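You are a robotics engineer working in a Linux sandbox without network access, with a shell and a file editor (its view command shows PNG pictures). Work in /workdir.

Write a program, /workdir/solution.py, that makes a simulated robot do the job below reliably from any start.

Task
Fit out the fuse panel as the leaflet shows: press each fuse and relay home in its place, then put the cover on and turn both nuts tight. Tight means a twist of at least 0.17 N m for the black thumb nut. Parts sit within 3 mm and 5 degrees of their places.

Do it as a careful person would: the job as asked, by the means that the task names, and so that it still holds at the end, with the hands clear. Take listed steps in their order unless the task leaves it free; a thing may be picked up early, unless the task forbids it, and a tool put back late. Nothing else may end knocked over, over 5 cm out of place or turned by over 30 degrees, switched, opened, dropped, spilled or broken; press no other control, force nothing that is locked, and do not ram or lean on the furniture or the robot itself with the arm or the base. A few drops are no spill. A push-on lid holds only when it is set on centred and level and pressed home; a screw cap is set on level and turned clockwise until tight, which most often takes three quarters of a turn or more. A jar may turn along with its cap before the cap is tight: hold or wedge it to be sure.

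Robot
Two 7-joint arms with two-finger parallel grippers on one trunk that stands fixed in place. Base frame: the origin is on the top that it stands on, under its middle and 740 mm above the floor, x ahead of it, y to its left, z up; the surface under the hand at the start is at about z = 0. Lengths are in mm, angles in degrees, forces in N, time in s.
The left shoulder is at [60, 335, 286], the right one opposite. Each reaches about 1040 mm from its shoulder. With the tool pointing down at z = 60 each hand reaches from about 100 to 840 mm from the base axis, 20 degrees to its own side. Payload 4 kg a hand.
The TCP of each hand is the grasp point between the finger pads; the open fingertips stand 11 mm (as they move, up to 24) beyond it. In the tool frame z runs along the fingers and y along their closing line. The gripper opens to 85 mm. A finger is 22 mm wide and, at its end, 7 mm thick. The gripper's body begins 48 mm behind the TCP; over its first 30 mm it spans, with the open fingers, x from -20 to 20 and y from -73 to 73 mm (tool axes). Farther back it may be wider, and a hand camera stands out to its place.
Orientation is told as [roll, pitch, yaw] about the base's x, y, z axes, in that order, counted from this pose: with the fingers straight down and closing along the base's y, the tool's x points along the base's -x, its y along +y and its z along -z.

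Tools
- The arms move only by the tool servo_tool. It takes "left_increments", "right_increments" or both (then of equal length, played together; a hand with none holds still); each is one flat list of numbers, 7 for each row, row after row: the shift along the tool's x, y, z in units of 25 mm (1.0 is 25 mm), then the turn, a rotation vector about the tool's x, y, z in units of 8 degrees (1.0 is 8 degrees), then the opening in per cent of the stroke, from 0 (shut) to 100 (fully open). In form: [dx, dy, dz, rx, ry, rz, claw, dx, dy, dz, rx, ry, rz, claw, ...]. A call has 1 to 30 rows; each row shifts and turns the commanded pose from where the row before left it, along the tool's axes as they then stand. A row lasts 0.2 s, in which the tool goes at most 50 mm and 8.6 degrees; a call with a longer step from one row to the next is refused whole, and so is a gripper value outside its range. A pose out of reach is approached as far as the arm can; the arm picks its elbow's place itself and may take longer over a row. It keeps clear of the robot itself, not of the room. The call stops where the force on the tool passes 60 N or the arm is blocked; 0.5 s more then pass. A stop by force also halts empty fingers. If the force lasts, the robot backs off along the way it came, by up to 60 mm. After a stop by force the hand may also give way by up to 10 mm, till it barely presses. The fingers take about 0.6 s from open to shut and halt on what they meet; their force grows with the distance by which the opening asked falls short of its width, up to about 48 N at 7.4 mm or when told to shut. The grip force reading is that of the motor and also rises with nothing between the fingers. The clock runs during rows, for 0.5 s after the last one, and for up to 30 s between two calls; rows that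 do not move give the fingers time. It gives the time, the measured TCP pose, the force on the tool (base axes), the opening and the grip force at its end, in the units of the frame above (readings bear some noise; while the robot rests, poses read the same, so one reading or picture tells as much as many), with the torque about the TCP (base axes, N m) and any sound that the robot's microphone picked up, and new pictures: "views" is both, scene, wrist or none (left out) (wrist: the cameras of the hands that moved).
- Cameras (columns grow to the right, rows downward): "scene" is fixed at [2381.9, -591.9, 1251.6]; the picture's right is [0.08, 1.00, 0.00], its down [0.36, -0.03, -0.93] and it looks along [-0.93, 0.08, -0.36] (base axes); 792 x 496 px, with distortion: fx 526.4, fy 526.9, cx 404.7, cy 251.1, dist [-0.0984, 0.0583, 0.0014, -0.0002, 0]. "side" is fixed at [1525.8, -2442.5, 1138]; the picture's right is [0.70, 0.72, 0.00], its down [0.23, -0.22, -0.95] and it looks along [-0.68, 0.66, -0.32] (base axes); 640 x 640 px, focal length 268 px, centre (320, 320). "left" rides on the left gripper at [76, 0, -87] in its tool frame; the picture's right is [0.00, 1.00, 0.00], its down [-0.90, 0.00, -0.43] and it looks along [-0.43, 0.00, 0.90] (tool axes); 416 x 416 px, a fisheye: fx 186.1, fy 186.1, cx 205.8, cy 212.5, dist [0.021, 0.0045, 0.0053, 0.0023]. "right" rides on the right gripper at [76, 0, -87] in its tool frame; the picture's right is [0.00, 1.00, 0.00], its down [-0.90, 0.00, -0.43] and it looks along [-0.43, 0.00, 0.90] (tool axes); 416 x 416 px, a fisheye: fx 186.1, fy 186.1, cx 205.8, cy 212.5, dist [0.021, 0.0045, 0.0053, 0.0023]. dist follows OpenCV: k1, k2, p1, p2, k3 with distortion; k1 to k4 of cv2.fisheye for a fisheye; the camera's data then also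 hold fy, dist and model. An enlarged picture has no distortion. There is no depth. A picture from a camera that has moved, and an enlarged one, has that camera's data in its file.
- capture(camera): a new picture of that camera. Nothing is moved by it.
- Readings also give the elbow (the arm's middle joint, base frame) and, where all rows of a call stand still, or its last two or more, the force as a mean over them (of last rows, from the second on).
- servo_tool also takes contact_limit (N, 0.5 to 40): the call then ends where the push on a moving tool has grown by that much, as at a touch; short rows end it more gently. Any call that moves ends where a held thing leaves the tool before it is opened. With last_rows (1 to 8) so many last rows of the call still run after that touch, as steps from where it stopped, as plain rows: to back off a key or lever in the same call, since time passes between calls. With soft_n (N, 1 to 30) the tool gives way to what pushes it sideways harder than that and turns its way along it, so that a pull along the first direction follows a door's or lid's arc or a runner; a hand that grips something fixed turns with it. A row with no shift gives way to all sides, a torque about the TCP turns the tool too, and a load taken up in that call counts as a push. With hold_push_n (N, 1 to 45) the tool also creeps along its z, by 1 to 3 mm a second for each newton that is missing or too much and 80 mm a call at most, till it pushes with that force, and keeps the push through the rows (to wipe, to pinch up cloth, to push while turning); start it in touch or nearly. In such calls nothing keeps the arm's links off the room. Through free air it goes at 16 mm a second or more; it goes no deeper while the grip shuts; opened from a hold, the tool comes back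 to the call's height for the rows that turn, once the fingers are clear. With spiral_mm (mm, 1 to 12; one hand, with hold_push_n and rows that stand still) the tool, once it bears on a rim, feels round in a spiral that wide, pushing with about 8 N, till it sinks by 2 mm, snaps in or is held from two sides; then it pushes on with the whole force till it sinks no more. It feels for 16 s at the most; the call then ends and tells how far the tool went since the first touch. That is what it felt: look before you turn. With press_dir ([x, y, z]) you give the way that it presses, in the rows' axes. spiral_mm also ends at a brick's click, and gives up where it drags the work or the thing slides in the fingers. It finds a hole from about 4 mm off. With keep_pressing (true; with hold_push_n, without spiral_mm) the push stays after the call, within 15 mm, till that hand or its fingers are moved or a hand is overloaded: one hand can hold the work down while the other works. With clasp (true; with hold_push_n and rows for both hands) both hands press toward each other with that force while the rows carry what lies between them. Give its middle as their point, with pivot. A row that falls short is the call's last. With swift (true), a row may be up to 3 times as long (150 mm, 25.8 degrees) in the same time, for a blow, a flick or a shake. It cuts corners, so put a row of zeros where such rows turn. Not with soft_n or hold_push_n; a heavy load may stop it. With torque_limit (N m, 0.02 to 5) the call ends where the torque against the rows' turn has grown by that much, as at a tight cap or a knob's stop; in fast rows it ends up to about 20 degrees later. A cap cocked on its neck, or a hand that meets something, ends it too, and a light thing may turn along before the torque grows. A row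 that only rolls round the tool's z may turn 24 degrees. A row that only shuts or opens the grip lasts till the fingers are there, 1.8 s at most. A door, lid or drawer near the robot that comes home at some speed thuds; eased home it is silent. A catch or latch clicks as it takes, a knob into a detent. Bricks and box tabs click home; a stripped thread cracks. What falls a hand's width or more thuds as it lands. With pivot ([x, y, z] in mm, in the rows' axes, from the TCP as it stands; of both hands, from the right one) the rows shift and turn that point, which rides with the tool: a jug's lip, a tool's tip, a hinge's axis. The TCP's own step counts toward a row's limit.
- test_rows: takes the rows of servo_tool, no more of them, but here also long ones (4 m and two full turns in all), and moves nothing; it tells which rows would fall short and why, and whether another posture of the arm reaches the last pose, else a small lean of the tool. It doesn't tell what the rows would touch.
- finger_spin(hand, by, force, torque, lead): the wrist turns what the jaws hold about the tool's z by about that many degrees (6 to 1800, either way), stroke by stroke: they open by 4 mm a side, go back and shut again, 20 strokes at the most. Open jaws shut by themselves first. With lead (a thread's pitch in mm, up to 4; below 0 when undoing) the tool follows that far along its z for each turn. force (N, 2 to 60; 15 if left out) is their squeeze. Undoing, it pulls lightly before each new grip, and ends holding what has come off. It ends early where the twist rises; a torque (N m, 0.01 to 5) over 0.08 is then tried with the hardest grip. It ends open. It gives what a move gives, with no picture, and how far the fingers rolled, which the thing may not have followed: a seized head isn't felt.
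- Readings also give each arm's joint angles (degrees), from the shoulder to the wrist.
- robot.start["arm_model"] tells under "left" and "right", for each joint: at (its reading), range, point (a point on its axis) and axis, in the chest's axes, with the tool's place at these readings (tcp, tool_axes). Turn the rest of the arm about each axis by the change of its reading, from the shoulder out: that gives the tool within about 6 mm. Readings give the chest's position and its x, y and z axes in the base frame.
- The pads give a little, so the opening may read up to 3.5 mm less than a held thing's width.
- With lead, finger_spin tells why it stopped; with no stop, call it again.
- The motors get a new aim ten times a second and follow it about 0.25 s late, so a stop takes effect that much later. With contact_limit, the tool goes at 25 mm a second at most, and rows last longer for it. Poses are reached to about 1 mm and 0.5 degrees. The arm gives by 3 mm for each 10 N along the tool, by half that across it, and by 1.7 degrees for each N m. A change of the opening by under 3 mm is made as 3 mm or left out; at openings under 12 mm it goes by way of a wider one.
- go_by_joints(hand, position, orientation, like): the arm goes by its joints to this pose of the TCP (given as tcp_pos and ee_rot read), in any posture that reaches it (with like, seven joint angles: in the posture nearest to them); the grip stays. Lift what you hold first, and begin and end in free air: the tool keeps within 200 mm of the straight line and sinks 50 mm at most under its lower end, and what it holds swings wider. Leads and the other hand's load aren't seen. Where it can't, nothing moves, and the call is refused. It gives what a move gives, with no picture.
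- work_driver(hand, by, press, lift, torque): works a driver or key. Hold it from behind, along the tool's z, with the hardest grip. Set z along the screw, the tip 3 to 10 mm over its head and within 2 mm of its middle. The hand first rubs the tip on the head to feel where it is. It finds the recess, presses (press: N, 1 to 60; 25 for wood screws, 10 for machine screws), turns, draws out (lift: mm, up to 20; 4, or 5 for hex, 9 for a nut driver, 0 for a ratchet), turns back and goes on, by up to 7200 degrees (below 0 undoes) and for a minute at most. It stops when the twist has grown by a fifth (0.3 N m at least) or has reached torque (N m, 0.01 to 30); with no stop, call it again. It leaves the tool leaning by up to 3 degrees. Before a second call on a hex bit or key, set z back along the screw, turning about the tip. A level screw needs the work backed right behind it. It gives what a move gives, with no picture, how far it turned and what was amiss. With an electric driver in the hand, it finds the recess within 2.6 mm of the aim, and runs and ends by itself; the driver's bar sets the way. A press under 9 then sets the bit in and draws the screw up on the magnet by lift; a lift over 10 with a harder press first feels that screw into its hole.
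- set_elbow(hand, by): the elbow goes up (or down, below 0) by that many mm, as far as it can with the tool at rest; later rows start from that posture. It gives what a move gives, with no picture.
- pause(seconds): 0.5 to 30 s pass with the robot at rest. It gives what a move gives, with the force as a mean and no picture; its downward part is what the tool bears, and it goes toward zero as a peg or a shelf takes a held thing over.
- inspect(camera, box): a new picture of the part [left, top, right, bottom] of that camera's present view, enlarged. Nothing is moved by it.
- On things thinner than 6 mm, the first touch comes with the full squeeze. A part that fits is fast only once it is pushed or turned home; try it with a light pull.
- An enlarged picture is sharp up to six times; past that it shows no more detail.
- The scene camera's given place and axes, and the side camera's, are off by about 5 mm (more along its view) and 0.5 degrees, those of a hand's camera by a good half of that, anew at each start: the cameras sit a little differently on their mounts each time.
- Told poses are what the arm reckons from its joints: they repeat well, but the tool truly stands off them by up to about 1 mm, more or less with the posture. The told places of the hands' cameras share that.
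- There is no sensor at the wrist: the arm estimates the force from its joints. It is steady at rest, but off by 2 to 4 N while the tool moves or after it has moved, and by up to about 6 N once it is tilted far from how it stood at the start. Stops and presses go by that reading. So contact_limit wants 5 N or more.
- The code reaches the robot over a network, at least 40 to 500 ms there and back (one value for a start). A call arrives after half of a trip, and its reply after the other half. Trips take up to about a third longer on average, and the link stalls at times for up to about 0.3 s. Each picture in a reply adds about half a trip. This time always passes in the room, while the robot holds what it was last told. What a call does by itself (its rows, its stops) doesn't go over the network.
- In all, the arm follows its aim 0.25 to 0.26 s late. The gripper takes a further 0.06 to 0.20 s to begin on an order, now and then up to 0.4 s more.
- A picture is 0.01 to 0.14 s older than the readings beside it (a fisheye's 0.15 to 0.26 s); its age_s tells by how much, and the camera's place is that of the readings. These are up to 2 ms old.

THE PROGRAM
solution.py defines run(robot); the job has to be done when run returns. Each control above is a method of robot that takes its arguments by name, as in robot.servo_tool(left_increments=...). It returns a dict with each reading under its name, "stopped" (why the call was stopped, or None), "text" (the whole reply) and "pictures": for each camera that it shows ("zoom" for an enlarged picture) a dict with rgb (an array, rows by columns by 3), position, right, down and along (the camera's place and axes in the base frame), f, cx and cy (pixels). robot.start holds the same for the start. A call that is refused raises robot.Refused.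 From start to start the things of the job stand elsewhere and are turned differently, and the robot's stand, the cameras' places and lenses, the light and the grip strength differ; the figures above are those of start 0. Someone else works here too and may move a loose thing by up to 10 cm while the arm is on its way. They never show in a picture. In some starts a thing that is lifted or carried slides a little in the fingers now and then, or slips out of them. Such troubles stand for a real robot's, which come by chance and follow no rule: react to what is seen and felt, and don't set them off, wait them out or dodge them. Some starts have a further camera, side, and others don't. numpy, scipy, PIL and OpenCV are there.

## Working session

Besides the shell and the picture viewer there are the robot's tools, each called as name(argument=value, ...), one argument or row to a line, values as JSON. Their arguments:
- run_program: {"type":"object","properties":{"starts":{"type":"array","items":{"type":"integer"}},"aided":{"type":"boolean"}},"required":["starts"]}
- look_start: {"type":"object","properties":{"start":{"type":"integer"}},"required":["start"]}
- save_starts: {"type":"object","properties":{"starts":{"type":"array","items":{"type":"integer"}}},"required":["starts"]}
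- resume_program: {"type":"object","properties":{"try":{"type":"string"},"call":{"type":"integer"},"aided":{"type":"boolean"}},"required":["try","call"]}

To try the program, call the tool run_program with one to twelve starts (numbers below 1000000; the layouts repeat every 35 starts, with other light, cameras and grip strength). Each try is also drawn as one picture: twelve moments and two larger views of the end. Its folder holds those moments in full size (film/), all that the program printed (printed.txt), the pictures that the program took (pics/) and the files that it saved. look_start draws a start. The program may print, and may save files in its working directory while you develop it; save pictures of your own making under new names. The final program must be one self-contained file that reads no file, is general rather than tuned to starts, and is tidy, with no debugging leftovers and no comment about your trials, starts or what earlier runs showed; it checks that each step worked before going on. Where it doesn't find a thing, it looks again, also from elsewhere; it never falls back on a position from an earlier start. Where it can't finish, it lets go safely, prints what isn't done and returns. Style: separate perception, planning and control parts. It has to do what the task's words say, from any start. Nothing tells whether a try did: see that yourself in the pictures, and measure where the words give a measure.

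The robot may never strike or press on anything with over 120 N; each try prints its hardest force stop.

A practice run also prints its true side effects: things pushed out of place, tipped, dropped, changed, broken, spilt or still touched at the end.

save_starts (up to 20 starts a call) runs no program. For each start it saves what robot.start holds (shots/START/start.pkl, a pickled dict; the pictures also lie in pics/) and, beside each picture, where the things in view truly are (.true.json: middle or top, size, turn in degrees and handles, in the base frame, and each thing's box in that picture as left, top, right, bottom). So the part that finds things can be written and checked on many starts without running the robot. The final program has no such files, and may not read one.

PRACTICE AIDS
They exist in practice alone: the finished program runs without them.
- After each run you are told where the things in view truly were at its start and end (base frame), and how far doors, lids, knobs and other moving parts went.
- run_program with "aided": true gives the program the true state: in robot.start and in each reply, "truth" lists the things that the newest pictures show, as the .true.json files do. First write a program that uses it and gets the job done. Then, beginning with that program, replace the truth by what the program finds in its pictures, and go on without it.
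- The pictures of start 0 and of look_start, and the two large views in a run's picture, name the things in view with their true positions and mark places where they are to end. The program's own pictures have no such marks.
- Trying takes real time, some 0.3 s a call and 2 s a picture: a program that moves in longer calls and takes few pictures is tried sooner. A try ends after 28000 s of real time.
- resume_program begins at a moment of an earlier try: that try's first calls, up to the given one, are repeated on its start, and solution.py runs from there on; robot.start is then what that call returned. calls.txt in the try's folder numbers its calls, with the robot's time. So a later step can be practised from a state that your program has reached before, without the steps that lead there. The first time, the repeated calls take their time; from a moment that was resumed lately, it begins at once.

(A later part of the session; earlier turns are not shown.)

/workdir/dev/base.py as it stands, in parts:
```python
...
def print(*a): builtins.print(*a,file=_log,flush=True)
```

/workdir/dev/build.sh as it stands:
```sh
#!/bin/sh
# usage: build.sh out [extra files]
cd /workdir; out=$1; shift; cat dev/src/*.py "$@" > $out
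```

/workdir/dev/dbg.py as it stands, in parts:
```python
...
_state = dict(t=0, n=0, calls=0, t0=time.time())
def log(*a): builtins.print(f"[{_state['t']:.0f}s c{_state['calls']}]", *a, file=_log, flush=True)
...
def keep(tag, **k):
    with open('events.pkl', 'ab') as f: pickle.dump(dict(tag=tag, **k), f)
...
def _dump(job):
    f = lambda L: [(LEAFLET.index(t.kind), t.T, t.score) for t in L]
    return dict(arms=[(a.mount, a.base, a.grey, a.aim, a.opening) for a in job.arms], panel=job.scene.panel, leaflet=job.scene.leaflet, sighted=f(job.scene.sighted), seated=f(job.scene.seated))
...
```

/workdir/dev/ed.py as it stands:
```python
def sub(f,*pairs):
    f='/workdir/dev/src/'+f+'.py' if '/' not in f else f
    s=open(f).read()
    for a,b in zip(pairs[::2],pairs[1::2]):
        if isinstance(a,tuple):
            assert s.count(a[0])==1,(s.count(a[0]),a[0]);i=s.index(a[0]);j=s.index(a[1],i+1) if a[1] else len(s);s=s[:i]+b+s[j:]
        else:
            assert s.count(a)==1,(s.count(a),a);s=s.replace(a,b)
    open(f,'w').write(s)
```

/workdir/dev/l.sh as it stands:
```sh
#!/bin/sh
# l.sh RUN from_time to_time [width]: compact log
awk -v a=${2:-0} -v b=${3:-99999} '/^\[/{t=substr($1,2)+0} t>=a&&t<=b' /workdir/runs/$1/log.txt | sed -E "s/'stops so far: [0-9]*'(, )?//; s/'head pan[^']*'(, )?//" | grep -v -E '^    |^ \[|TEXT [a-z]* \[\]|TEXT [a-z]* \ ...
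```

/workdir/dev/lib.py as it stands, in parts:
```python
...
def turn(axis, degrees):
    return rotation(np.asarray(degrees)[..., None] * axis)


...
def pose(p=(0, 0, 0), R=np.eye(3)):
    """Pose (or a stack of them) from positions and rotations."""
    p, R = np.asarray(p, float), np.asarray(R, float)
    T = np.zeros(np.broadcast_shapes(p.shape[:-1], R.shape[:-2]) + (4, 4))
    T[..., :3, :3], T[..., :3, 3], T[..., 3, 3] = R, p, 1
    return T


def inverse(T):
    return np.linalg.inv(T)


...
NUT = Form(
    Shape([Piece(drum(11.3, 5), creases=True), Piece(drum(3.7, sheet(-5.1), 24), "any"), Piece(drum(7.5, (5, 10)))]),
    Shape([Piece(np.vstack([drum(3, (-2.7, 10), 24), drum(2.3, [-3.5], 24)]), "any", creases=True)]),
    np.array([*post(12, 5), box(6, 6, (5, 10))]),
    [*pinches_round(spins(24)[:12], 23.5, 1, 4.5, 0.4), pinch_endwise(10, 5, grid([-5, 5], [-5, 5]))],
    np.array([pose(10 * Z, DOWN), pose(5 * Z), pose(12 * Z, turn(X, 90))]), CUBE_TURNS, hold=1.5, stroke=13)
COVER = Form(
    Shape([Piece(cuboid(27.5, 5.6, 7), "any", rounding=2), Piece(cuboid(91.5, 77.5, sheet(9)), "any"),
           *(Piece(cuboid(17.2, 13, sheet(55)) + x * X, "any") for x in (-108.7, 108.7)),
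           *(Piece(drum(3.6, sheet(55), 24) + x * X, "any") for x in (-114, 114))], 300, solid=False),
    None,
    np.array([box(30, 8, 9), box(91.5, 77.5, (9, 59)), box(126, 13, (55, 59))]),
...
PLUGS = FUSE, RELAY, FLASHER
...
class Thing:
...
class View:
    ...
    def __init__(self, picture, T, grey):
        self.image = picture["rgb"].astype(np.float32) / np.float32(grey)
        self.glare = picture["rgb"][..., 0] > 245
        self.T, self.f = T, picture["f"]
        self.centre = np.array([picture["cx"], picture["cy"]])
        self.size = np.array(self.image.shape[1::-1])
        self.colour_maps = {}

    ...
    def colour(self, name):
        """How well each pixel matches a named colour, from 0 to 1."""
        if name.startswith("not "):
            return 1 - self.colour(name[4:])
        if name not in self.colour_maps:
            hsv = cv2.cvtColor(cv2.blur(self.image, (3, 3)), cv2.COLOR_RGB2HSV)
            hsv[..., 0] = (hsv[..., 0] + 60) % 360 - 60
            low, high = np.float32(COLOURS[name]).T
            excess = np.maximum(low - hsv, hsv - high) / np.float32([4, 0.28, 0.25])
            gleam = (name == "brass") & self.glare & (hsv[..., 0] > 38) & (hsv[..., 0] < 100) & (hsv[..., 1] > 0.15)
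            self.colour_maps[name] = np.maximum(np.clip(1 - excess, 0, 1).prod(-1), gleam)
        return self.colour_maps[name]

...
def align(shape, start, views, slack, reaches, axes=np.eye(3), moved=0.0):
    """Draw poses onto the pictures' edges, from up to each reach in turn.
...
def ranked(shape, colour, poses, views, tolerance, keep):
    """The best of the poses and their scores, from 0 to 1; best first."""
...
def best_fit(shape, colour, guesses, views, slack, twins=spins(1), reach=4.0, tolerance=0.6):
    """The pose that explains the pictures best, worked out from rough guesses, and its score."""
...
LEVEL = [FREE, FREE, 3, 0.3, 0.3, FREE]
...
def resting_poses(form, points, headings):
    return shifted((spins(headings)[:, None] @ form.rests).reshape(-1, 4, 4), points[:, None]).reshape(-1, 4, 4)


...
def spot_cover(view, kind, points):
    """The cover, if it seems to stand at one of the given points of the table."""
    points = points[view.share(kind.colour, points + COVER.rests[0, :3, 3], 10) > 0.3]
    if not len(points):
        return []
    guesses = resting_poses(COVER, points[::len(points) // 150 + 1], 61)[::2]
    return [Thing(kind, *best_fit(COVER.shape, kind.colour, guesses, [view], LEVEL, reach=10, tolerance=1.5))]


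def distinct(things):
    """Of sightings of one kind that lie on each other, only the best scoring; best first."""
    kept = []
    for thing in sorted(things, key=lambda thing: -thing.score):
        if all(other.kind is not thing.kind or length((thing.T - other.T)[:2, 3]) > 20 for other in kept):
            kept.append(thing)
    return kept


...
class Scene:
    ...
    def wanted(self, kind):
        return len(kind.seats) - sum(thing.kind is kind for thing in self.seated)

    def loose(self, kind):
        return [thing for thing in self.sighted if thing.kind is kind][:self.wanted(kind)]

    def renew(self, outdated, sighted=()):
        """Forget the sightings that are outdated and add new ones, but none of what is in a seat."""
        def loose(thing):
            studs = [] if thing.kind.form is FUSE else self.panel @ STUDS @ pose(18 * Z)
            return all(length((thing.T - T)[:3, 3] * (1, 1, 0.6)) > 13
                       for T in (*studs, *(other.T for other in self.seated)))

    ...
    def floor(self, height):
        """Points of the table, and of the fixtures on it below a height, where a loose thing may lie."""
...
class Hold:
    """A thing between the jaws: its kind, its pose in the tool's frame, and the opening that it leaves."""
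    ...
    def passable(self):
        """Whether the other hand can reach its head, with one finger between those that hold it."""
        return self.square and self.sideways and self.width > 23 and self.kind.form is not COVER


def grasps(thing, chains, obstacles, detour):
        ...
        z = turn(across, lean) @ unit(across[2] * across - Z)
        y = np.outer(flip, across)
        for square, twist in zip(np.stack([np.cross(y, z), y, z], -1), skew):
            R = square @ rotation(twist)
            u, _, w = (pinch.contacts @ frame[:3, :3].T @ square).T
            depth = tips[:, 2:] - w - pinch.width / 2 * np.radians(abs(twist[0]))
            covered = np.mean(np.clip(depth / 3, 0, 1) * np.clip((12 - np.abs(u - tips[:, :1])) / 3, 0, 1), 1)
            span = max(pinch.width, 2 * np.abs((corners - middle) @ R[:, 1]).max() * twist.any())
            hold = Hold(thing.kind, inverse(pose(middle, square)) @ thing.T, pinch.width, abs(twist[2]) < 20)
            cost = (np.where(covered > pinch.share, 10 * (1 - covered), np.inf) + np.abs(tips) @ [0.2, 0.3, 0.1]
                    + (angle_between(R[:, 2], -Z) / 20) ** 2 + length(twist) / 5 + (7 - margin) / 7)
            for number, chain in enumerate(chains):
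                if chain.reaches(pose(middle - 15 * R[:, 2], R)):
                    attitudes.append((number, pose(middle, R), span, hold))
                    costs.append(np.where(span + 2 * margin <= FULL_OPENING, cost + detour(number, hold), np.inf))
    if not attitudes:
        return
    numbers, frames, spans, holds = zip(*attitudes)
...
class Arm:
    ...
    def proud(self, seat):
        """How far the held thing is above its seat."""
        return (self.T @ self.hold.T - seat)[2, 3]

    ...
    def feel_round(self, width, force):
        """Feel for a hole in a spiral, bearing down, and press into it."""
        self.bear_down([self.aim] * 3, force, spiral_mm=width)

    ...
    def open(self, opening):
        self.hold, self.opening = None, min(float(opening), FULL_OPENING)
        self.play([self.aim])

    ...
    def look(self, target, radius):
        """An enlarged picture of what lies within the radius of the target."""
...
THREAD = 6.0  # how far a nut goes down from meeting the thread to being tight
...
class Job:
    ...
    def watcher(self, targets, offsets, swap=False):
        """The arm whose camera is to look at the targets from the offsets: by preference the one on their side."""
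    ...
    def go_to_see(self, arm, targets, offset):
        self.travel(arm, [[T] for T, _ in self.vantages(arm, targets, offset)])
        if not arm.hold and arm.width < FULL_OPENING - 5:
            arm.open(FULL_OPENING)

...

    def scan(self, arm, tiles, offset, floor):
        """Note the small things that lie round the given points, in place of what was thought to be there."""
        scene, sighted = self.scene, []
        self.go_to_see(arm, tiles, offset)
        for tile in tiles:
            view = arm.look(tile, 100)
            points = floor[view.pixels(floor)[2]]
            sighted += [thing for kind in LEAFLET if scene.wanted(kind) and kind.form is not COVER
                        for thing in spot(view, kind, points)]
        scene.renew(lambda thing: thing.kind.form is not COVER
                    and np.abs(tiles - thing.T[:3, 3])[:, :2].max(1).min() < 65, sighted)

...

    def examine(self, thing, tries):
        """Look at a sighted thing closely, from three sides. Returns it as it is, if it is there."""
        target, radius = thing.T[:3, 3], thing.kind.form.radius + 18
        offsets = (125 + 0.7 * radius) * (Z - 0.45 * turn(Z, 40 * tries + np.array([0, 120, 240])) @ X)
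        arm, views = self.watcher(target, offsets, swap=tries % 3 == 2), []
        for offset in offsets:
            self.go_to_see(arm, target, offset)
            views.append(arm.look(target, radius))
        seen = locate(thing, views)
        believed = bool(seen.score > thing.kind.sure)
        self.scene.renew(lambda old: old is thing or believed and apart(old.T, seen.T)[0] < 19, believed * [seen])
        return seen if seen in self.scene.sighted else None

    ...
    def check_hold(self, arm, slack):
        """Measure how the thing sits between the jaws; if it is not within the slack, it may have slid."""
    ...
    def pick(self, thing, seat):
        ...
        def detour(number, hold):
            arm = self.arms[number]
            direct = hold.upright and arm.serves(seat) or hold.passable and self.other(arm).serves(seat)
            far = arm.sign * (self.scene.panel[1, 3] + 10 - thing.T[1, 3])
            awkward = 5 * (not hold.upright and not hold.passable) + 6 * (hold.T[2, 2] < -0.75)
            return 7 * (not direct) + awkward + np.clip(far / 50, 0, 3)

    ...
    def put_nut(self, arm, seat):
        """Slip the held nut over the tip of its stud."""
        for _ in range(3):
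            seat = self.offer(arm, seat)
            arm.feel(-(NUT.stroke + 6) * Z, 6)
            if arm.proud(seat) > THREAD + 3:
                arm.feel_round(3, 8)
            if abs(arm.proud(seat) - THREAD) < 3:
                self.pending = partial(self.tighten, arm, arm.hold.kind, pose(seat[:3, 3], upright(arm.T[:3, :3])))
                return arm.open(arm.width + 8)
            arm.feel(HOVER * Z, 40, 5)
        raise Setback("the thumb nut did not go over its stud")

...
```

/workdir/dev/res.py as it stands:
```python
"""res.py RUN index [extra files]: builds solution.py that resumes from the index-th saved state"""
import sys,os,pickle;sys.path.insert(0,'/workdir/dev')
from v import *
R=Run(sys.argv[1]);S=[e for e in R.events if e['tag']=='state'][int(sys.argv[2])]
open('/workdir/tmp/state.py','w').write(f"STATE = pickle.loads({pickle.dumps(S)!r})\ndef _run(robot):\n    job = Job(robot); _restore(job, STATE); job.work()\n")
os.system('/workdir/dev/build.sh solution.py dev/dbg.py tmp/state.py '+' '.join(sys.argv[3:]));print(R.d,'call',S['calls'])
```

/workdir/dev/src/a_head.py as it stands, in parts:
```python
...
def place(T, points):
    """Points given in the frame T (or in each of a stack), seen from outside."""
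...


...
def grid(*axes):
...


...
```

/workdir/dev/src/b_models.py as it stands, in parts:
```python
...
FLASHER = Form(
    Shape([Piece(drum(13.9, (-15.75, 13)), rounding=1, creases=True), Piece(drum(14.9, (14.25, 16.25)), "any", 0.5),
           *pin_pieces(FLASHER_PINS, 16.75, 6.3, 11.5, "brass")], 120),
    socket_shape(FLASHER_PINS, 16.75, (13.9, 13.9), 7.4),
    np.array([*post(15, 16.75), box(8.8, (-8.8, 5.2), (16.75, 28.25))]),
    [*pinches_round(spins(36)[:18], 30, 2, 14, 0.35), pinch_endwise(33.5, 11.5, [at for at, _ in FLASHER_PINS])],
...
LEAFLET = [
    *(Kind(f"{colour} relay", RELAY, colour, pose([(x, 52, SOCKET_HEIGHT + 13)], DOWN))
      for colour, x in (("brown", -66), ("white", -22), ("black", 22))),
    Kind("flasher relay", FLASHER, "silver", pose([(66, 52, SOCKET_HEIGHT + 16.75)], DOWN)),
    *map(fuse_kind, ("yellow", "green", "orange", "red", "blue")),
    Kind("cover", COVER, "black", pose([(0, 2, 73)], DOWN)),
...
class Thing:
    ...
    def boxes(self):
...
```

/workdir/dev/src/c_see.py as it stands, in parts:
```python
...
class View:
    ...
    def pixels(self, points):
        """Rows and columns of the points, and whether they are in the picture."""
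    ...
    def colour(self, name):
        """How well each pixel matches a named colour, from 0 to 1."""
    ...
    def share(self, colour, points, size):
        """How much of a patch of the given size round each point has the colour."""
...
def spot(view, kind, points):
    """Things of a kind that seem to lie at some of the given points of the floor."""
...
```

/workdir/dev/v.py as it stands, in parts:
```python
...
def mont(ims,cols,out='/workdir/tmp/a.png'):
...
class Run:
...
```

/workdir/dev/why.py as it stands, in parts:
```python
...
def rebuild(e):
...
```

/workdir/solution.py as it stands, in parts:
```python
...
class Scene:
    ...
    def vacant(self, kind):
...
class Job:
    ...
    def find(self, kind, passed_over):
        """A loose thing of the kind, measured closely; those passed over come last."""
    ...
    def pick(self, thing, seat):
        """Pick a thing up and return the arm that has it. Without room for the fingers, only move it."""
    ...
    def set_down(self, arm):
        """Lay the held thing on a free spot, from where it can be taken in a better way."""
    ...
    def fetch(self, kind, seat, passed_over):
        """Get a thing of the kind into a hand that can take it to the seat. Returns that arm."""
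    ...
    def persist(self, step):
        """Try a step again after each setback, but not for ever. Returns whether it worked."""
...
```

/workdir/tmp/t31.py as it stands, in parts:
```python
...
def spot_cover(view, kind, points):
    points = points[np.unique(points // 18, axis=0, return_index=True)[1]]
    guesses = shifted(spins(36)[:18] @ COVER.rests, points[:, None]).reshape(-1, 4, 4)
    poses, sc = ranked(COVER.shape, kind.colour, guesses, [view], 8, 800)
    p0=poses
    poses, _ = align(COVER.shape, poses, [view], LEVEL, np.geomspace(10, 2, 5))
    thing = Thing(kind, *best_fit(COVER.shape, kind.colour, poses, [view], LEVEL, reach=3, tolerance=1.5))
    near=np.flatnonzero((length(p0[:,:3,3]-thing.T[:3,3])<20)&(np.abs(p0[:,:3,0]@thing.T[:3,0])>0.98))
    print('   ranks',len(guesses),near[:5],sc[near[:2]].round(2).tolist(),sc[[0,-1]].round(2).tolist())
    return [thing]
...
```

View /workdir/tmp/b.png

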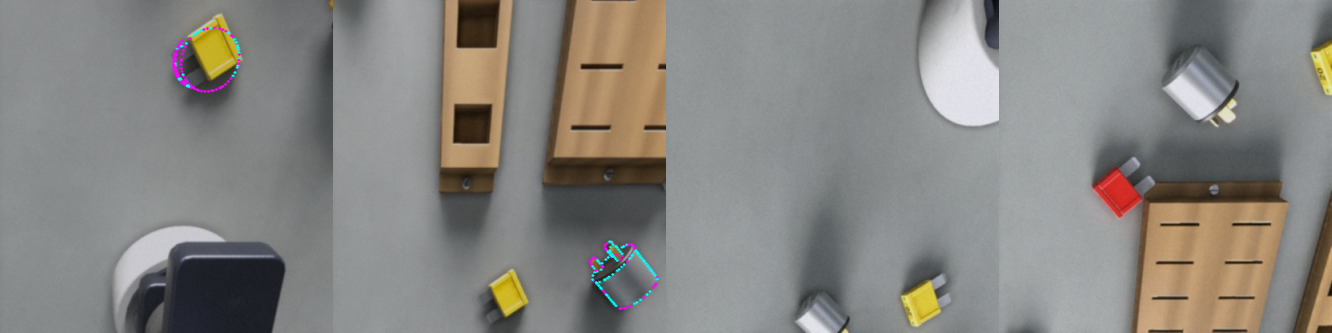

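```bash
cd /workdir; cat > tmp/t32.py <<'E'
from why import *
R=Run('/workdir/keep/041_start97');job=rebuild([e for e in R.events if e['tag']=='state'][0]);floor=job.scene.floor(10)
v=R.view(18);T=spot(v,LEAFLET[3],floor[v.pixels(floor)[2]])[0].T
view=R.view(40);pins=place(T,FLASHER.boxes[-1,:3,3])
print(pins,view.share('brass',pins+grid([-4,0,4],[-4,0,4],[0]),10).round(2).tolist())
r,c,_=view.pixels(pins)
im=cv2.imread(R.files[40])[r-30:r+30,c-30:c+30];m=view.colour('brass')[r-30:r+30,c-30:c+30]
hsv=cv2.cvtColor(cv2.blur(view.image,(3,3)),cv2.COLOR_RGB2HSV)
for dr in (-8,-4,0,4,8): print([(im[30+dr,30+dc,::-1].tolist(),int(hsv[r+dr,c+dc,0]),round(float(hsv[r+dr,c+dc,1]),2)) for dc in (-8,-4,0,4,8)])
mont([cv2.resize(im,None,fx=5,fy=5),cv2.resize(np.uint8(255*m)[...,None].repeat(3,2),None,fx=5,fy=5)],2,'/workdir/tmp/b.png')
E
dev/py tmp/t32.py
```

```text
[189.2 -77.3  14.3] [0.0, 0.0, 0.0, 0.009999999776482582, 0.009999999776482582, 0.0, 0.019999999552965164, 0.019999999552965164, 0.0]
[([217, 216, 217], 238, 0.03), ([188, 190, 188], 219, 0.04), ([128, 130, 128], 232, 0.02), ([68, 64, 59], 20, 0.09), ([106, 101, 78], 47, 0.23)]
[([225, 225, 226], 238, 0.03), ([155, 156, 154], 243, 0.02), ([83, 79, 75], 21, 0.08), ([112, 104, 83], 43, 0.2), ([227, 227, 186], 58, 0.16)]
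[([133, 133, 133], 248, 0.03), ([120, 119, 114], 20, 0.02), ([146, 144, 122], 50, 0.14), ([221, 221, 183], 58, 0.15), ([227, 227, 190], 59, 0.14)]
[([173, 171, 169], 315, 0.02), ([122, 120, 115], 24, 0.04), ([160, 158, 130], 52, 0.15), ([229, 228, 193], 56, 0.13), ([226, 227, 195], 59, 0.12)]
[([116, 109, 90], 41, 0.16), ([84, 73, 47], 37, 0.38), ([104, 101, 93], 37, 0.09), ([155, 148, 127], 44, 0.15), ([227, 224, 197], 52, 0.11)]
```

View /workdir/tmp/b.png

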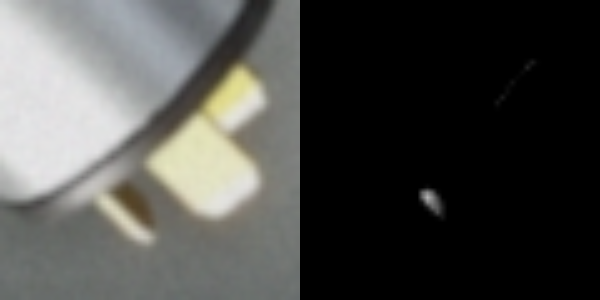

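```bash
cd /workdir; cp dev/lib.py tmp/lib_old.py; cat > tmp/e.py <<'E'
from ed import sub
sub('c_see',
'''        self.glare = picture["rgb"][..., 0] > 245
''','''        red = cv2.blur(picture["rgb"][..., 0], (3, 3))
        self.glare = red > min(max(0.92 * red.max(), 1.15 * grey[0]), 245)
''',
'''(hsv[..., 1] > 0.15)''','''(hsv[..., 1] > 0.1)''',
('''    points = points[view.share(kind.colour, points + COVER.rests''','''

def distinct'''),
'''    points = points[np.unique(points // 18, axis=0, return_index=True)[1]]
    poses, _ = ranked(COVER.shape, kind.colour, resting_poses(COVER, points, 19), [view], 8, 1000)
    poses, _ = align(COVER.shape, poses, [view], LEVEL, np.geomspace(10, 2, 5))
    T, score = best_fit(COVER.shape, kind.colour, poses, [view], LEVEL, reach=3, tolerance=1.5)
    return [Thing(kind, T, score)] if score > 0.33 else []
''')
sub('f_job',
('''    def scan(self''','''    def examine'''),
'''    def scan(self, arm, tiles, offset, floor, before):
        """Note the things that lie round the given points, in place of those that were sighted there before."""
        scene, sighted, cover = self.scene, [], LEAFLET[-2]
        self.go_to_see(arm, tiles, offset)
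        for tile in tiles:
            view = arm.look(tile, 100)
            points = floor[view.pixels(floor)[2]]
            sighted += [thing for kind in LEAFLET if scene.wanted(kind) and kind is not cover
                        for thing in spot(view, kind, points)]
        if scene.wanted(cover) and all(thing.score < cover.sure for thing in scene.loose(cover)):
            sighted += spot_cover(arm.look(tiles.mean(0) + 70 * X, 280), cover, scene.floor(1))
        scene.renew(lambda thing: thing in before and thing.kind is not cover
                    and np.abs(tiles - thing.T[:3, 3])[:, :2].max(1).min() < 65, sighted)

    def look_round(self, point):
        """Search the surroundings of a point, where something may have moved or fallen."""
        tiles = np.clip(point, (160, -330, 0), (850, 180, 0)) + grid([-70, 70], [-70, 70], [10])
        self.scan(self.watcher(tiles, [300 * Z]), tiles, 300 * Z, self.scene.floor(30), self.scene.sighted)

    def survey(self):
        """Look the whole table over for the things that are still wanted, each time from elsewhere."""
        aside = 70 * min(self.surveys, 1) * turn(Z, 135 * self.surveys) @ X
        floor, before = self.scene.floor(30 if self.surveys else 10), self.scene.sighted
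        self.surveys += 1
        for y, rows in ((70, (20, 160, 300)), (-190, (-110, -250, -380))):
            arm = self.watcher(np.array([500, y, 0]), [290 * Z])
            for columns in ((90, 230), (370, 510), (650, 790, 930)):
                self.scan(arm, grid(columns, rows, [10]), aside + (0, y - rows[1], 290), floor, before)

''')
E
dev/py tmp/e.py; dev/build.sh dev/lib.py
cat > tmp/t33.py <<'E'
from why import *
from multiprocessing import Pool
def one(s):
    R=Run(f'/workdir/keep/041_start{s}');job=rebuild([e for e in R.events if e['tag']=='state'][0]);floor=job.scene.floor(10);found=[];o=str(s)
    for v in R.views:
        if v['radius']==100:
            view=R.view(v['n']);pts=floor[view.pixels(floor)[2]]
            found+=[t for k in LEAFLET[:4] for t in spot(view,k,pts)]
        elif v['radius']>=150:
            view=R.view(v['n']);f=job.scene.floor(1)
            o+=f" {v['radius']}"+''.join(f'{t.T[:2,3].round()}{t.score:.2f}' for t in spot_cover(view,LEAFLET[-2],f))
            if v['radius']==280: o+='/'+''.join(f'{t.T[:2,3].round()}{t.score:.2f}' for t in spot_cover(view,LEAFLET[-2],f[f[:,0]<720]))
    for k in LEAFLET[:4]: o+=f'\n     {k.name[:5]} '+' '.join(f'{t.T[:2,3].round()}{t.score:.2f}' for t in distinct([t for t in found if t.kind is k])[:3])+'   was '+' '.join(f'{t.score:.2f}' for t in job.scene.sighted if t.kind is k)[:15]
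    return o
with Pool(2) as p: print('\n'.join(p.map(one,(104,97,51,53))))
E
dev/py tmp/t33.py
```

```text
104 210 210[962.  75.]0.36 210[964.  75.]0.47 210 210[964.  75.]0.35 210 210 210[960.  75.]0.38 210 210 210 210 150 150 150 280[958.  73.]0.54/ 280[961.  72.]0.38/
     brown [436. -41.]0.62 [434. -20.]0.21   was 0.62 0.21
     white [389. 117.]0.63 [ 512. -268.]0.54 [512.  61.]0.32   was 0.63 0.54 0.32 
     black [ 616. -149.]0.65 [ 239. -104.]0.33 [481.  84.]0.32   was 0.65 0.37 0.33 
     flash [386. 118.]0.60 [472.  86.]0.38 [163. -22.]0.34   was 0.60 0.38 0.34 
97 210[445. -44.]0.34 210 150 150 150 280[920.  11.]0.49/ 280[916.  10.]0.58/
     brown [591.  92.]0.60 [359. 107.]0.25 [568.  96.]0.10   was 0.60 0.25 0.10
     white [258. 168.]0.51 [363. 109.]0.43 [ 462. -145.]0.39   was 0.51 0.43 0.25 
     black [466.  20.]0.61 [173. -84.]0.39 [464. -89.]0.39   was 0.61 0.38 0.35 
     flash [174. -94.]0.66 [ 441. -109.]0.38 [ 461. -143.]0.34   was 0.33 0.32 0.32 
51 210 210 150 150 150 280[956. -56.]0.57/ 280[956. -54.]0.46/
     brown [404. 137.]0.57 [ 574. -176.]0.17   was 0.53 0.13
     white [184. -27.]0.54 [284.   5.]0.38 [432.  36.]0.36   was 0.55 0.38 0.36 
     black [ 273. -181.]0.58 [524. 118.]0.38 [ 239. -107.]0.27   was 0.58 0.27 0.25 
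     flash [610. 127.]0.54 [521. 114.]0.36 [165.  63.]0.33   was 0.54 0.33 0.32 
53 210[448. -44.]0.38 210 150 150 150 280[948.  18.]0.53/ 280[947.  16.]0.43/
     brown [ 448. -198.]0.69 [ 451. -226.]0.10   was 0.69 0.10
     white [ 337. -243.]0.59 [212.  83.]0.26 [460. 168.]0.25   was 0.59 0.26 0.24 
     black [503.  58.]0.51 [438. -40.]0.41 [310.  -1.]0.36   was 0.51 0.40 0.39 
     flash [305.  -7.]0.49 [ 341. -242.]0.39 [349.  -2.]0.35   was 0.49 0.39 0.35 
```

```bash
cd /workdir; cat > tmp/t34.py <<'E'
from why import *
C={104:(961,73),97:(918,9),51:(957,-55),53:(947,18)}
for s in C:
    R=Run(f'/workdir/keep/041_start{s}')
    for v in R.views:
        if v['radius']==280:
            view=R.view(v['n']);hsv=cv2.cvtColor(cv2.blur(view.image,(3,3)),cv2.COLOR_RGB2HSV);o=f'{s}'
            for c in ((*C[s],59),(900,-250,0)):
                r,cc,i=view.pixels(c+grid(np.arange(-50,51,5),np.arange(-50,51,5),[0]))
                o+=' | '+str(np.percentile(hsv[r[i],cc[i]]*[1,100,100],[20,50,80],axis=0).T.round().astype(int).tolist())
            print(o)
E
dev/py tmp/t34.py
```

```text
104 | [[204, 207, 212], [7, 9, 11], [98, 105, 110]] | [[155, 175, 196], [1, 2, 2], [102, 103, 105]]
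104 | [[206, 207, 210], [11, 12, 15], [75, 84, 94]] | [[201, 204, 208], [3, 4, 4], [111, 112, 115]]
97 | [[203, 206, 209], [8, 9, 13], [84, 88, 94]] | [[160, 172, 184], [1, 2, 2], [96, 97, 98]]
97 | [[202, 204, 207], [9, 10, 11], [86, 94, 96]] | [[171, 180, 190], [2, 2, 3], [112, 114, 116]]
51 | [[198, 203, 207], [7, 8, 11], [81, 92, 100]] | [[151, 166, 181], [1, 2, 2], [105, 106, 108]]
51 | [[202, 203, 205], [8, 9, 9], [90, 96, 98]] | [[173, 176, 180], [2, 2, 3], [111, 113, 116]]
53 | [[206, 208, 211], [8, 8, 12], [97, 102, 109]] | [[178, 189, 200], [1, 1, 2], [107, 108, 110]]
53 | [[205, 208, 210], [8, 9, 12], [94, 112, 114]] | [[189, 197, 203], [2, 2, 2], [133, 135, 138]]
```

```bash
cd /workdir; cat > tmp/e.py <<'E'
from ed import sub
sub('c_see',
'''    return [Thing(kind, T, score)] if score > 0.33 else []
''','''    return [Thing(kind, T, score)] if score > 0.33 and view.share("silver", T[None, :3, 3], 120) > 0.7 else []
''')
sub('d_plan',
'''self.width > 23 and self.kind.form is not COVER''','''self.width > 23 and self.kind.form in PLUGS''',
'''            hold = Hold(thing.kind, inverse(pose(middle, square)) @ thing.T, pinch.width, abs(twist[2]) < 20)
''','''            squares_up = abs(twist[2]) < 20 and not (twist[0] and thing.kind.form is NUT)
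            hold = Hold(thing.kind, inverse(pose(middle, square)) @ thing.T, pinch.width, squares_up)
''')
sub('f_job',
'''            awkward = 5 * (not hold.upright and not hold.passable) + 6 * (hold.T[2, 2] < -0.75)
''','''            awkward = (5 * (not hold.upright and not hold.passable) + 6 * (hold.T[2, 2] < -0.75)
                       + 9 * (form is NUT and hold.T[2, 2] < 0.45))
''',
'''            if arm.proud(seat) > THREAD + 3:
                arm.feel_round(3, 8)
            if abs(arm.proud(seat) - THREAD) < 3:
''','''            if arm.proud(seat) > THREAD + 1.5:
                arm.feel_round(3, 8)
            self.check_hold(arm, [1, 0.3, 3, 0.5, 3, 0.5])
            if -3 < arm.proud(seat) - THREAD < 2:
''')
E
dev/py tmp/e.py; dev/build.sh dev/lib.py; dev/py tmp/t33.py | grep -v '^  '; grep -h "slipped" runs/0[2-4]*/log.txt | cut -c1-100 | tail -30; ls -d runs/0[2-4]* | wc -l; for r in runs/040_* runs/032_*; do awk '/PUT_NUT/{p=1} /TIGHTEN/{if(p)print s,f; p=0} p&&/settle/{match($0,/-> None . \[[^]]*\]/); s=substr($0,RSTART+RLENGTH-6,5)} p&&/feel/{match($0,/-> [A-Za-z]* . \[[^]]*\]/); f=substr($0,RSTART+RLENGTH-6,5)}' $r/log.txt; done | awk '{printf "%.1f ", 17-($1-$2)}'
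```

```text
104 210 210[962.  75.]0.36 210[964.  75.]0.47 210 210[964.  75.]0.35 210 210 210[960.  75.]0.38 210 210 210 210 150 150 150 280[958.  73.]0.54/ 280[961.  72.]0.38/
97 210 210 150 150 150 280[920.  11.]0.49/ 280[916.  10.]0.58/
51 210 210 150 150 150 280[956. -56.]0.57/ 280/
53 210 210 150 150 150 280[948.  18.]0.53/ 280[947.  16.]0.43/
[1107s c578] PRINT Setback: the green fuse slipped from the right hand.
[1270s c717] PRINT Setback: the orange fuse slipped from the right hand.
[828s c406] PRINT Setback: the flasher relay slipped from the right hand.
[1541s c779] PRINT Setback: the orange fuse slipped from the left hand.
[1771s c963] PRINT Setback: the cover slipped from the right hand.
[698s c330] PRINT Setback: the yellow fuse slipped from the left hand.
[1893s c1074] PRINT Setback: the cover slipped from the right hand.
[1094s c535] PRINT Setback: the yellow fuse slipped from the left hand.
[426s c226] PRINT Setback: the black relay slipped from the right hand.
[2402s c1295] PRINT Setback: the blue fuse slipped from the left hand.
[3036s c1725] PRINT Setback: the cover slipped from the left hand.
[1466s c840] PRINT Setback: the orange fuse slipped from the left hand.
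[2919s c1460] PRINT Setback: the thumb nut slipped from the right hand.
[1933s c1043] PRINT Setback: the cover slipped from the right hand.
86
65.8 65.8 65.7 67.6 67.9 65.5 65.5 66.1 65.9 67.7 71.4 65.6 65.7 65.6 66.1 65.5 66.0 69.3 66.0 64.8 67.2 65.2 65.7 65.5 66.8 66.4 65.9 65.3 68.0 69.4 70.9 66.0 65.9 65.9 66.1 65.3 66.1 65.9 66.0 65.7 63.0 65.1 66.1 66.0 
```

```bash
cd /workdir; cat > tmp/t35.py <<'E'
import re,glob
for d in sorted(glob.glob('runs/040_*')+glob.glob('runs/032_*')):
    o=[];p=False
    for l in open(d+'/log.txt'):
        if 'PUT_NUT' in l: p=True;o.append('|')
        elif 'TIGHTEN' in l: p=False
        elif p and (m:=re.search(r'(settle|feel_round|feel) .*-> \w+ [LR] \[([^]]*)\]',l)):
            z=float(m[2].split()[2])
            if m[1]=='settle': z0=z
            else: o.append(f'{17-z0+z:.1f}')
        elif 'come off' in l: o.append('OFF')
    print(d[5:],*o,end=';  ')
E
python tmp/t35.py; grep -l "cover slipped" runs/0[2-4]*/log.txt | while read f; do echo; echo $f; grep -B4 -A14 "cover slipped" $f | grep -v TEXT | sed -E 's/ +/ /g' | cut -c1-130 | head -16; tail -1 $f | cut -c1-100; done
```

```text
runs/030_start13/log.txt
[1766s c960] settle [883. -41.2 99.7] [ 0. 0. 23.5] -> None R [882.5 -41.3 99.9] F [ 0.6 -0.3 -2.3] w 30.4
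[1768s c961] feel [ 24.7 5. -25.2] 8 -> False R [907.6 -35.9 74.7] F [ 0. -0.6 -1.4] w 30.4
[1769s c962] shut hold[-3.2 0. 19.6]z[-0.71 0. 0.71]w16 8.8 29.0 -> None R [908.3 -36. 75.2] F [ 0.3 -0.5 0.4] w 16.0
[1771s c963] PRINT Setback: the cover slipped from the right hand.
[1771s c963] RECOVER
[1775s c965] feel [-41.6 -8.3 42.4] 30 5 -> False R [865.9 -44.9 177.2] F [ 0.3 0.3 -2. ] w 6.0
[1775s c965] LOOK_ROUND [907.7 -36.3 134.6]
[1792s c981] locate v 199 0.26 [881. -41.] <cover [886.2 -39.8 59.6] up[ 0.01 -0. -1. ] s=0.35>
[1792s c981] SURVEY
[1872s c1051] locate v 246 0.52 [914. -32.] <cover [915.4 -34. 59. ] up[ 0. 0. -1.] s=0.69>
[1872s c1051] PICK <cover [915.4 -34. 59. ] up[ 0. 0. -1.] s=0.69> [580. -37.9 73. ]
[1878s c1055] refine v 249 [-0.21 0.5 0. 0.01 -0. -0.04] 0.41
[1880s c1056] settle [879.1 -40.9 100. ] [ 0. 0. 23.5] -> None R [878.9 -41.2 99.4] F [-2.3 -0.4 -1.3] w 30.4
[1882s c1057] feel [ 24.7 5.1 -25.2] 8 -> False R [904.6 -35.8 74.8] F [-0.2 -0.1 -0.7] w 30.4
[1884s c1058] shut hold[-3.5 -0. 18.9]z[-0.71 -0. 0.71]w16 8.8 29.0 -> None R [904.1 -35.2 75.4] F [-2.8 -1.9 -0.1] w 16.0
[1885s c1059] SET_DOWN R
[2870s c1378] PRINT The panel is fitted out, covered and screwed tight.

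runs/030_start3/log.txt
[1886s c1070] feel [ 8.1 8.8 -11.9] 8 -> False R [873.5 -16.6 69.1] F [-0.3 -0.1 5.1] w 73.9
[1888s c1071] shut hold[-0.1 -0. 14.3]z[-0.71 -0. 0.7 ]w60 33.0 73.0 -> None R [873.9 -15.7 71.9] F [ 0.4 -1.2 6.1] w 60.2
[1889s c1072] SET_DOWN R
[1893s c1074] PRINT Setback: the cover slipped from the right hand.
[1893s c1074] RECOVER
[1893s c1074] LOOK_ROUND [ 884.2 -110.8 232.9]
[1900s c1081] SURVEY
[1963s c1149] locate v 274 0.65 [873. -93.] <cover [873.1 -93.8 58.4] up[ 0. -0. -1.] s=0.69>
[1963s c1149] PICK <cover [873.1 -93.8 58.4] up[ 0. -0. -1.] s=0.69> [579.8 -38.2 73. ]
[1969s c1153] refine v 277 [-0.51 0.16 0.01 0. -0. 0.01] 0.34
[1972s c1155] settle [ 859.9 -102.1 84.9] [ 0. 0. 14.8] -> None R [ 859.3 -101.2 83.6] F [0.8 0.1 2.2] w 74.2
[1973s c1156] feel [ 7.6 5.1 -15.9] 8 -> False R [867.2 -96.8 69.1] F [-0.6 -0.2 4.9] w 74.2
[1975s c1157] shut hold[ 0.1 0. 12.4]z[-0.5 -0. 0.86]w60 33.0 73.0 -> None R [868.4 -96.4 72.8] F [-1.9 1.3 8. ] w 60.2
[1976s c1158] SET_DOWN R
[1985s c1160] feel [ -0. -0. -68.] 6 -> True R [ 555.3 -322.6 72.5] F [-1. 0.6 0.4] w 60.2
[2000s c1172] locate v 278 1.00 [ 561. -319.] <cover [ 562.7 -318.3 58.5] up[-0. -0. -1.] s=0.63>
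[2947s c1490] PRINT The panel is fitted out, covered and screwed tight.

runs/031_start21/log.txt
[3031s c1722] settle [899.9 146.3 80.6] [ 0. 0. 14.8] -> None L [901. 146. 83.4] F [ 0.4 1.3 -1.7] w 74.4
[3032s c1723] feel [ 11.6 2.5 -11.9] 8 -> False L [911.3 149.1 69.1] F [ 0.9 -0.9 -0.2] w 74.4
[3034s c1724] shut hold[-0.1 0. 14.3]z[-0.71 -0. 0.71]w60 33.0 73.0 -> None L [912.5 148.8 71.8] F [-0.7 2. 2.4] w 59.9
[3036s c1725] PRINT Setback: the cover slipped from the left hand.
[3036s c1725] RECOVER
[3040s c1727] feel [-41.7 -9.2 42.2] 30 5 -> False L [870.2 139.2 142. ] F [ 2.3 1. -2.6] w 36.6
[3040s c1727] LOOK_ROUND [912. 149.2 98.8]
[3057s c1743] locate v 393 0.68 [922. 151.] <cover [925.9 153.2 59.4] up[-0. 0.01 -1. ] s=0.75>
[3057s c1743] PICK <cover [925.9 153.2 59.4] up[-0. 0.01 -1. ] s=0.75> [580.6 -38.1 73. ]
[3065s c1747] refine v 396 [-0.35 -0.2 -0. -0. 0. -0.09] 0.41
[3067s c1749] settle [904.3 148.3 81.1] [ 0. 0. 14.8] -> None L [903.9 148.5 79.9] F [ 0.2 0.6 -1.6] w 74.0
[3069s c1750] feel [ 11.6 2.5 -11.9] 8 -> False L [915.5 152. 69.1] F [-0.7 -0.5 -0.7] w 74.0
[3071s c1751] shut hold[ 0.2 -0. 14. ]z[-0.71 -0. 0.7 ]w60 33.0 73.0 -> None L [916.5 151.7 71.7] F [-0.7 -0.5 1.4] w 59.9
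[3073s c1752] feel [ 0. 0. 30.] 25 5 -> False L [914.9 151.7 97.6] F [-0.7 0.9 -5.5] w 59.9
[3074s c1753] SET_DOWN L
[3086s c1756] feel [ -0. -0. -68.] 6 -> True L [ 635.7 -311.1 71.8] F [-0.1 1.2 -1.3] w 59.9
[4129s c2109] PRINT The panel is fitted out, covered and screwed tight.

runs/032_start43/log.txt
[1930s c1042] PRINT Setback: the right arm fell short by 14 mm and 1 degrees.
[1930s c1042] RECOVER
[1930s c1042] SET_DOWN R
[1933s c1043] PRINT Setback: the cover slipped from the right hand.
[1933s c1043] RECOVER
[1933s c1043] LOOK_ROUND [882.7 -16.9 136.9]
[1942s c1051] SURVEY
[2022s c1121] locate v 251 0.56 [904. -6.] <cover [902.8 -6.9 58.3] up[-0. 0. -1.] s=0.71>
[2022s c1121] PICK <cover [902.8 -6.9 58.3] up[-0. 0. -1.] s=0.71> [580.2 -37.9 73. ]
[2035s c1125] refine v 254 [ 0.48 -0.66 0.01 -0.01 0.01 -0.08] 0.20
[2037s c1126] settle [866.5 -8.4 99.3] [ 0. 0. 23.5] -> None L [866.1 -8.8 99.9] F [-0.9 1.7 -0.9] w 29.5
[2040s c1127] feel [ 25.2 0.5 -25.2] 8 -> False L [892.1 -7.9 74.4] F [-1. -0.2 -0.8] w 29.5
[2041s c1128] shut hold[ 3.5 0. 19.3]z[0.71 0. 0.71]w16 8.8 29.0 -> None L [892.1 -7.8 74.9] F [-1. -1.2 -0.1] w 16.0
[2043s c1129] feel [ 0. 0. 30.] 25 5 -> False L [891.4 -8.2 103.5] F [ 0.4 1.3 -4.7] w 16.0
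[2044s c1130] SET_DOWN L
[2048s c1131] REFUSED the left arm refused: it found no way there; nothing moved [ 38. 14. -3. 86. 1. 80. 128.] [ 47. 57. 2. 65. -
[3017s c1437] PRINT The panel is fitted out, covered and screwed tight.Traceback (most recent call last):
  File "/workdir/tmp/t35.py", line 10, in <module>
    else: o.append(f'{17-z0+z:.1f}')
                         ^^
NameError: name 'z0' is not defined. Did you mean: 'z'?
```

```bash
cd /workdir; sed -i "s|for l in open(d+'/log.txt'):|for l in open(d+'/log.txt').read().replace('\\\\n ',' ').split('\\\\n'):|" tmp/t35.py; python tmp/t35.py
```

```text
032_start37 | 12.4 3.4 | 10.8 5.5;  032_start41 | 10.7 5.1 | 12.2 6.4;  032_start43 | 7.1 | 12.1 6.8;  032_start49 | 6.0 | 11.1 6.0;  032_start57 | 5.8 | 6.2;  032_start59 | 12.7 5.3 | 11.0 5.3;  032_start61 | 5.1 | 6.5;  032_start62 | 5.9 | 12.6 7.1;  032_start63 | 4.9 | 7.5;  032_start65 | 5.8 | 11.7 6.0;  032_start69 | 10.0 3.9 | 11.4 5.5;  032_start70 | 6.4 | 6.7;  040_start104;  040_start36 | 6.1 | 11.8 6.3;  040_start38 | 5.2 | 7.5;  040_start40 | 13.0 3.5 | 6.7;  040_start45 | 6.1 | 5.9;  040_start51 | 5.3 | 6.1;  040_start53 | 8.4 OFF | 5.5;  040_start54 | 5.1 | 6.3;  040_start56 | 11.2 5.4 | 11.9 6.2;  040_start60 | 11.9 6.2 | 13.5 4.9;  040_start96 | 5.7 | 10.6 4.8;  040_start97;  
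```

```bash
cd /workdir/dev; python res.py 040_start53 -2
```

```text
/workdir/runs/040_start53 call 1320
```

resume_program(
  try="040_start53",
  call=1320,
)

```text
start 53: the program ran to its end; ended at 3115 s after 149 calls; force stops 0; side effects: none; picture: runs/042_start53/film.png
truly, at the start (base frame, mm): panel cover middle [947.0, 18.0, 34.0], turned -23.0 degrees; yellow blade fuse middle [189.0, 93.0, 4.0], turned 157.0 degrees; yellow blade fuse middle [464.0, 153.0, 4.0], turned 103.0 degrees; yellow blade fuse middle [193.0, 15.0, 4.0], turned -43.0 degrees; yellow blade fuse middle [435.0, -33.0, 7.0], turned 0.0 degrees; green blade fuse middle [372.0, -8.0, 4.0], turned -2.0 degrees; green blade fuse middle [322.0, -158.0, 4.0], turned 17.0 degrees; green blade fuse middle [349.0, 105.0, 4.0], turned -138.0 degrees; orange blade fuse middle [571.0, 55.0, 7.0], turned 90.0 degrees; orange blade fuse middle [530.0, -130.0, 7.0], turned -90.0 degrees; red blade fuse middle [546.0, 120.0, 4.0], turned -59.0 degrees; blue blade fuse middle [148.0, -160.0, 4.0], turned -137.0 degrees; blue blade fuse middle [186.0, -97.0, 4.0], turned 38.0 degrees; brown relay middle [447.0, -205.0, 14.0], turned -101.0 degrees; white relay middle [331.0, -243.0, 14.0], turned 167.0 degrees; black relay middle [497.0, 58.0, 16.0], turned 90.0 degrees
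truly, at the end (base frame, mm): panel cover middle [580.0, -38.0, 48.0], turned 180.0 degrees; yellow blade fuse middle [594.0, -86.0, 28.0], turned -180.0 degrees; yellow blade fuse middle [538.0, -86.0, 29.0], turned 0.0 degrees; yellow blade fuse middle [622.0, -40.0, 29.0], turned 180.0 degrees; green blade fuse middle [510.0, -86.0, 32.0], turned 180.0 degrees; green blade fuse middle [650.0, -40.0, 32.0], turned 180.0 degrees; orange blade fuse middle [650.0, -86.0, 28.0], turned -180.0 degrees; red blade fuse middle [566.0, -86.0, 29.0], turned -180.0 degrees; blue blade fuse middle [622.0, -86.0, 29.0], turned -180.0 degrees; brown relay middle [513.0, 12.0, 33.0], turned 0.0 degrees; white relay middle [558.0, 12.0, 32.0], turned 0.0 degrees; black relay middle [602.0, 12.0, 32.0], turned 0.0 degrees; flasher relay middle [646.0, 12.0, 36.0], turned 1.0 degrees; black thumb nut middle [694.0, -38.0, 26.0], turned 47.0 degrees; leaflet middle [477.0, 317.0, 133.0], turned 9.0 degrees
```

```bash
cd /workdir; python dev/s.py 042 '*' 600; dev/l.sh 042_start53 0 2900 150 | grep -v TEXT | grep -E "locate|shut|PUT|SET|refine|feel_round|TIGHT|feel \[0 0 -" | head -30; ls keep runs/042_start53
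```

```text
042_start53 [3113s c148] .l
[2669s c14] locate v 0 0.74 [445. -18.] <thumb nut [462.5 -37.8 15.7] up[0.81 0.32 0.5 ] s=0.44>
[2689s c29] locate v 7 0.75 [402. -2.] <thumb nut [402.1 -2.2 10.6] up[0 0 -1.] s=0.78>
[2714s c35] refine v 10 [-0.03 -1.09 0 0 0 0 ] 0.77
[2718s c37] feel [0 0 -16.8] 8 -> False R [401.9 -6. 25.5] F [1.5 -0.3 0 ] w 36.7
[2719s c38] shut hold[-2.8 0 14.9]z[0 0 1.]w23.5 12.9 36.5 -> None R [401.8 -6. 25.6] F [1.4 -0.2 0.4] w 22.4
[2723s c40] PUT_NUT R [694.2 -37.6 28.5]
[2732s c44] refine v 11 [0.78 -0.25 0 0 0 0 ] 0.93
[2732s c45] refine v 12 [0.18 -0.01 0.84 0.02 0.32 0 ] 0.77
[2736s c47] feel [0 0 -19.] 6 -> True R [697.2 -38.2 49.7] F [1.4 3. 1. ] w 22.4
[2738s c49] refine v 13 [0.08 -0.1 -0.14 -0.03 0.94 0.01] 0.75
[2739s c50] TIGHTEN R thumb nut [695. -37.9 28.5]
[2803s c68] refine v 14 [-0.02 0 0.12 0.06 -0.11 0 ] 0.77
[2874s c86] refine v 15 [-0.03 0.01 0.22 0.04 -0.1 0 ] 0.81
keep:
041_start104
041_start51
041_start53
041_start97

runs/042_start53:
calls.txt
events.pkl
film
film.png
log.txt
pics
printed.txt
solution.py
views.pkl
```

```bash
cd /workdir; cat > tmp/x.py <<'E'
def _run(robot):
    job = Job(robot); job.persist(job.prepare); keep('state', calls=_state['calls'], **_dump(job))
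    kind = LEAFLET[-1]; seat = job.scene.vacant(kind)[1]
    def lay():
        arm = job.fetch(kind, seat, []); print('fetched')
        arm.hold.T = pose(arm.hold.T[:3, 3], turn(Y, -72)); job.set_down(arm)
    def flip():
        nut = job.find(kind, []); nut.T = nut.T @ pose(R=turn(X, 180))
        job.set_down(job.pick(nut, seat)); print('flipped')
    for step in (lay, lay, flip, lay):
        job.persist(step)
E
dev/build.sh solution.py dev/dbg.py tmp/x.py
```

```text
(no output)
```

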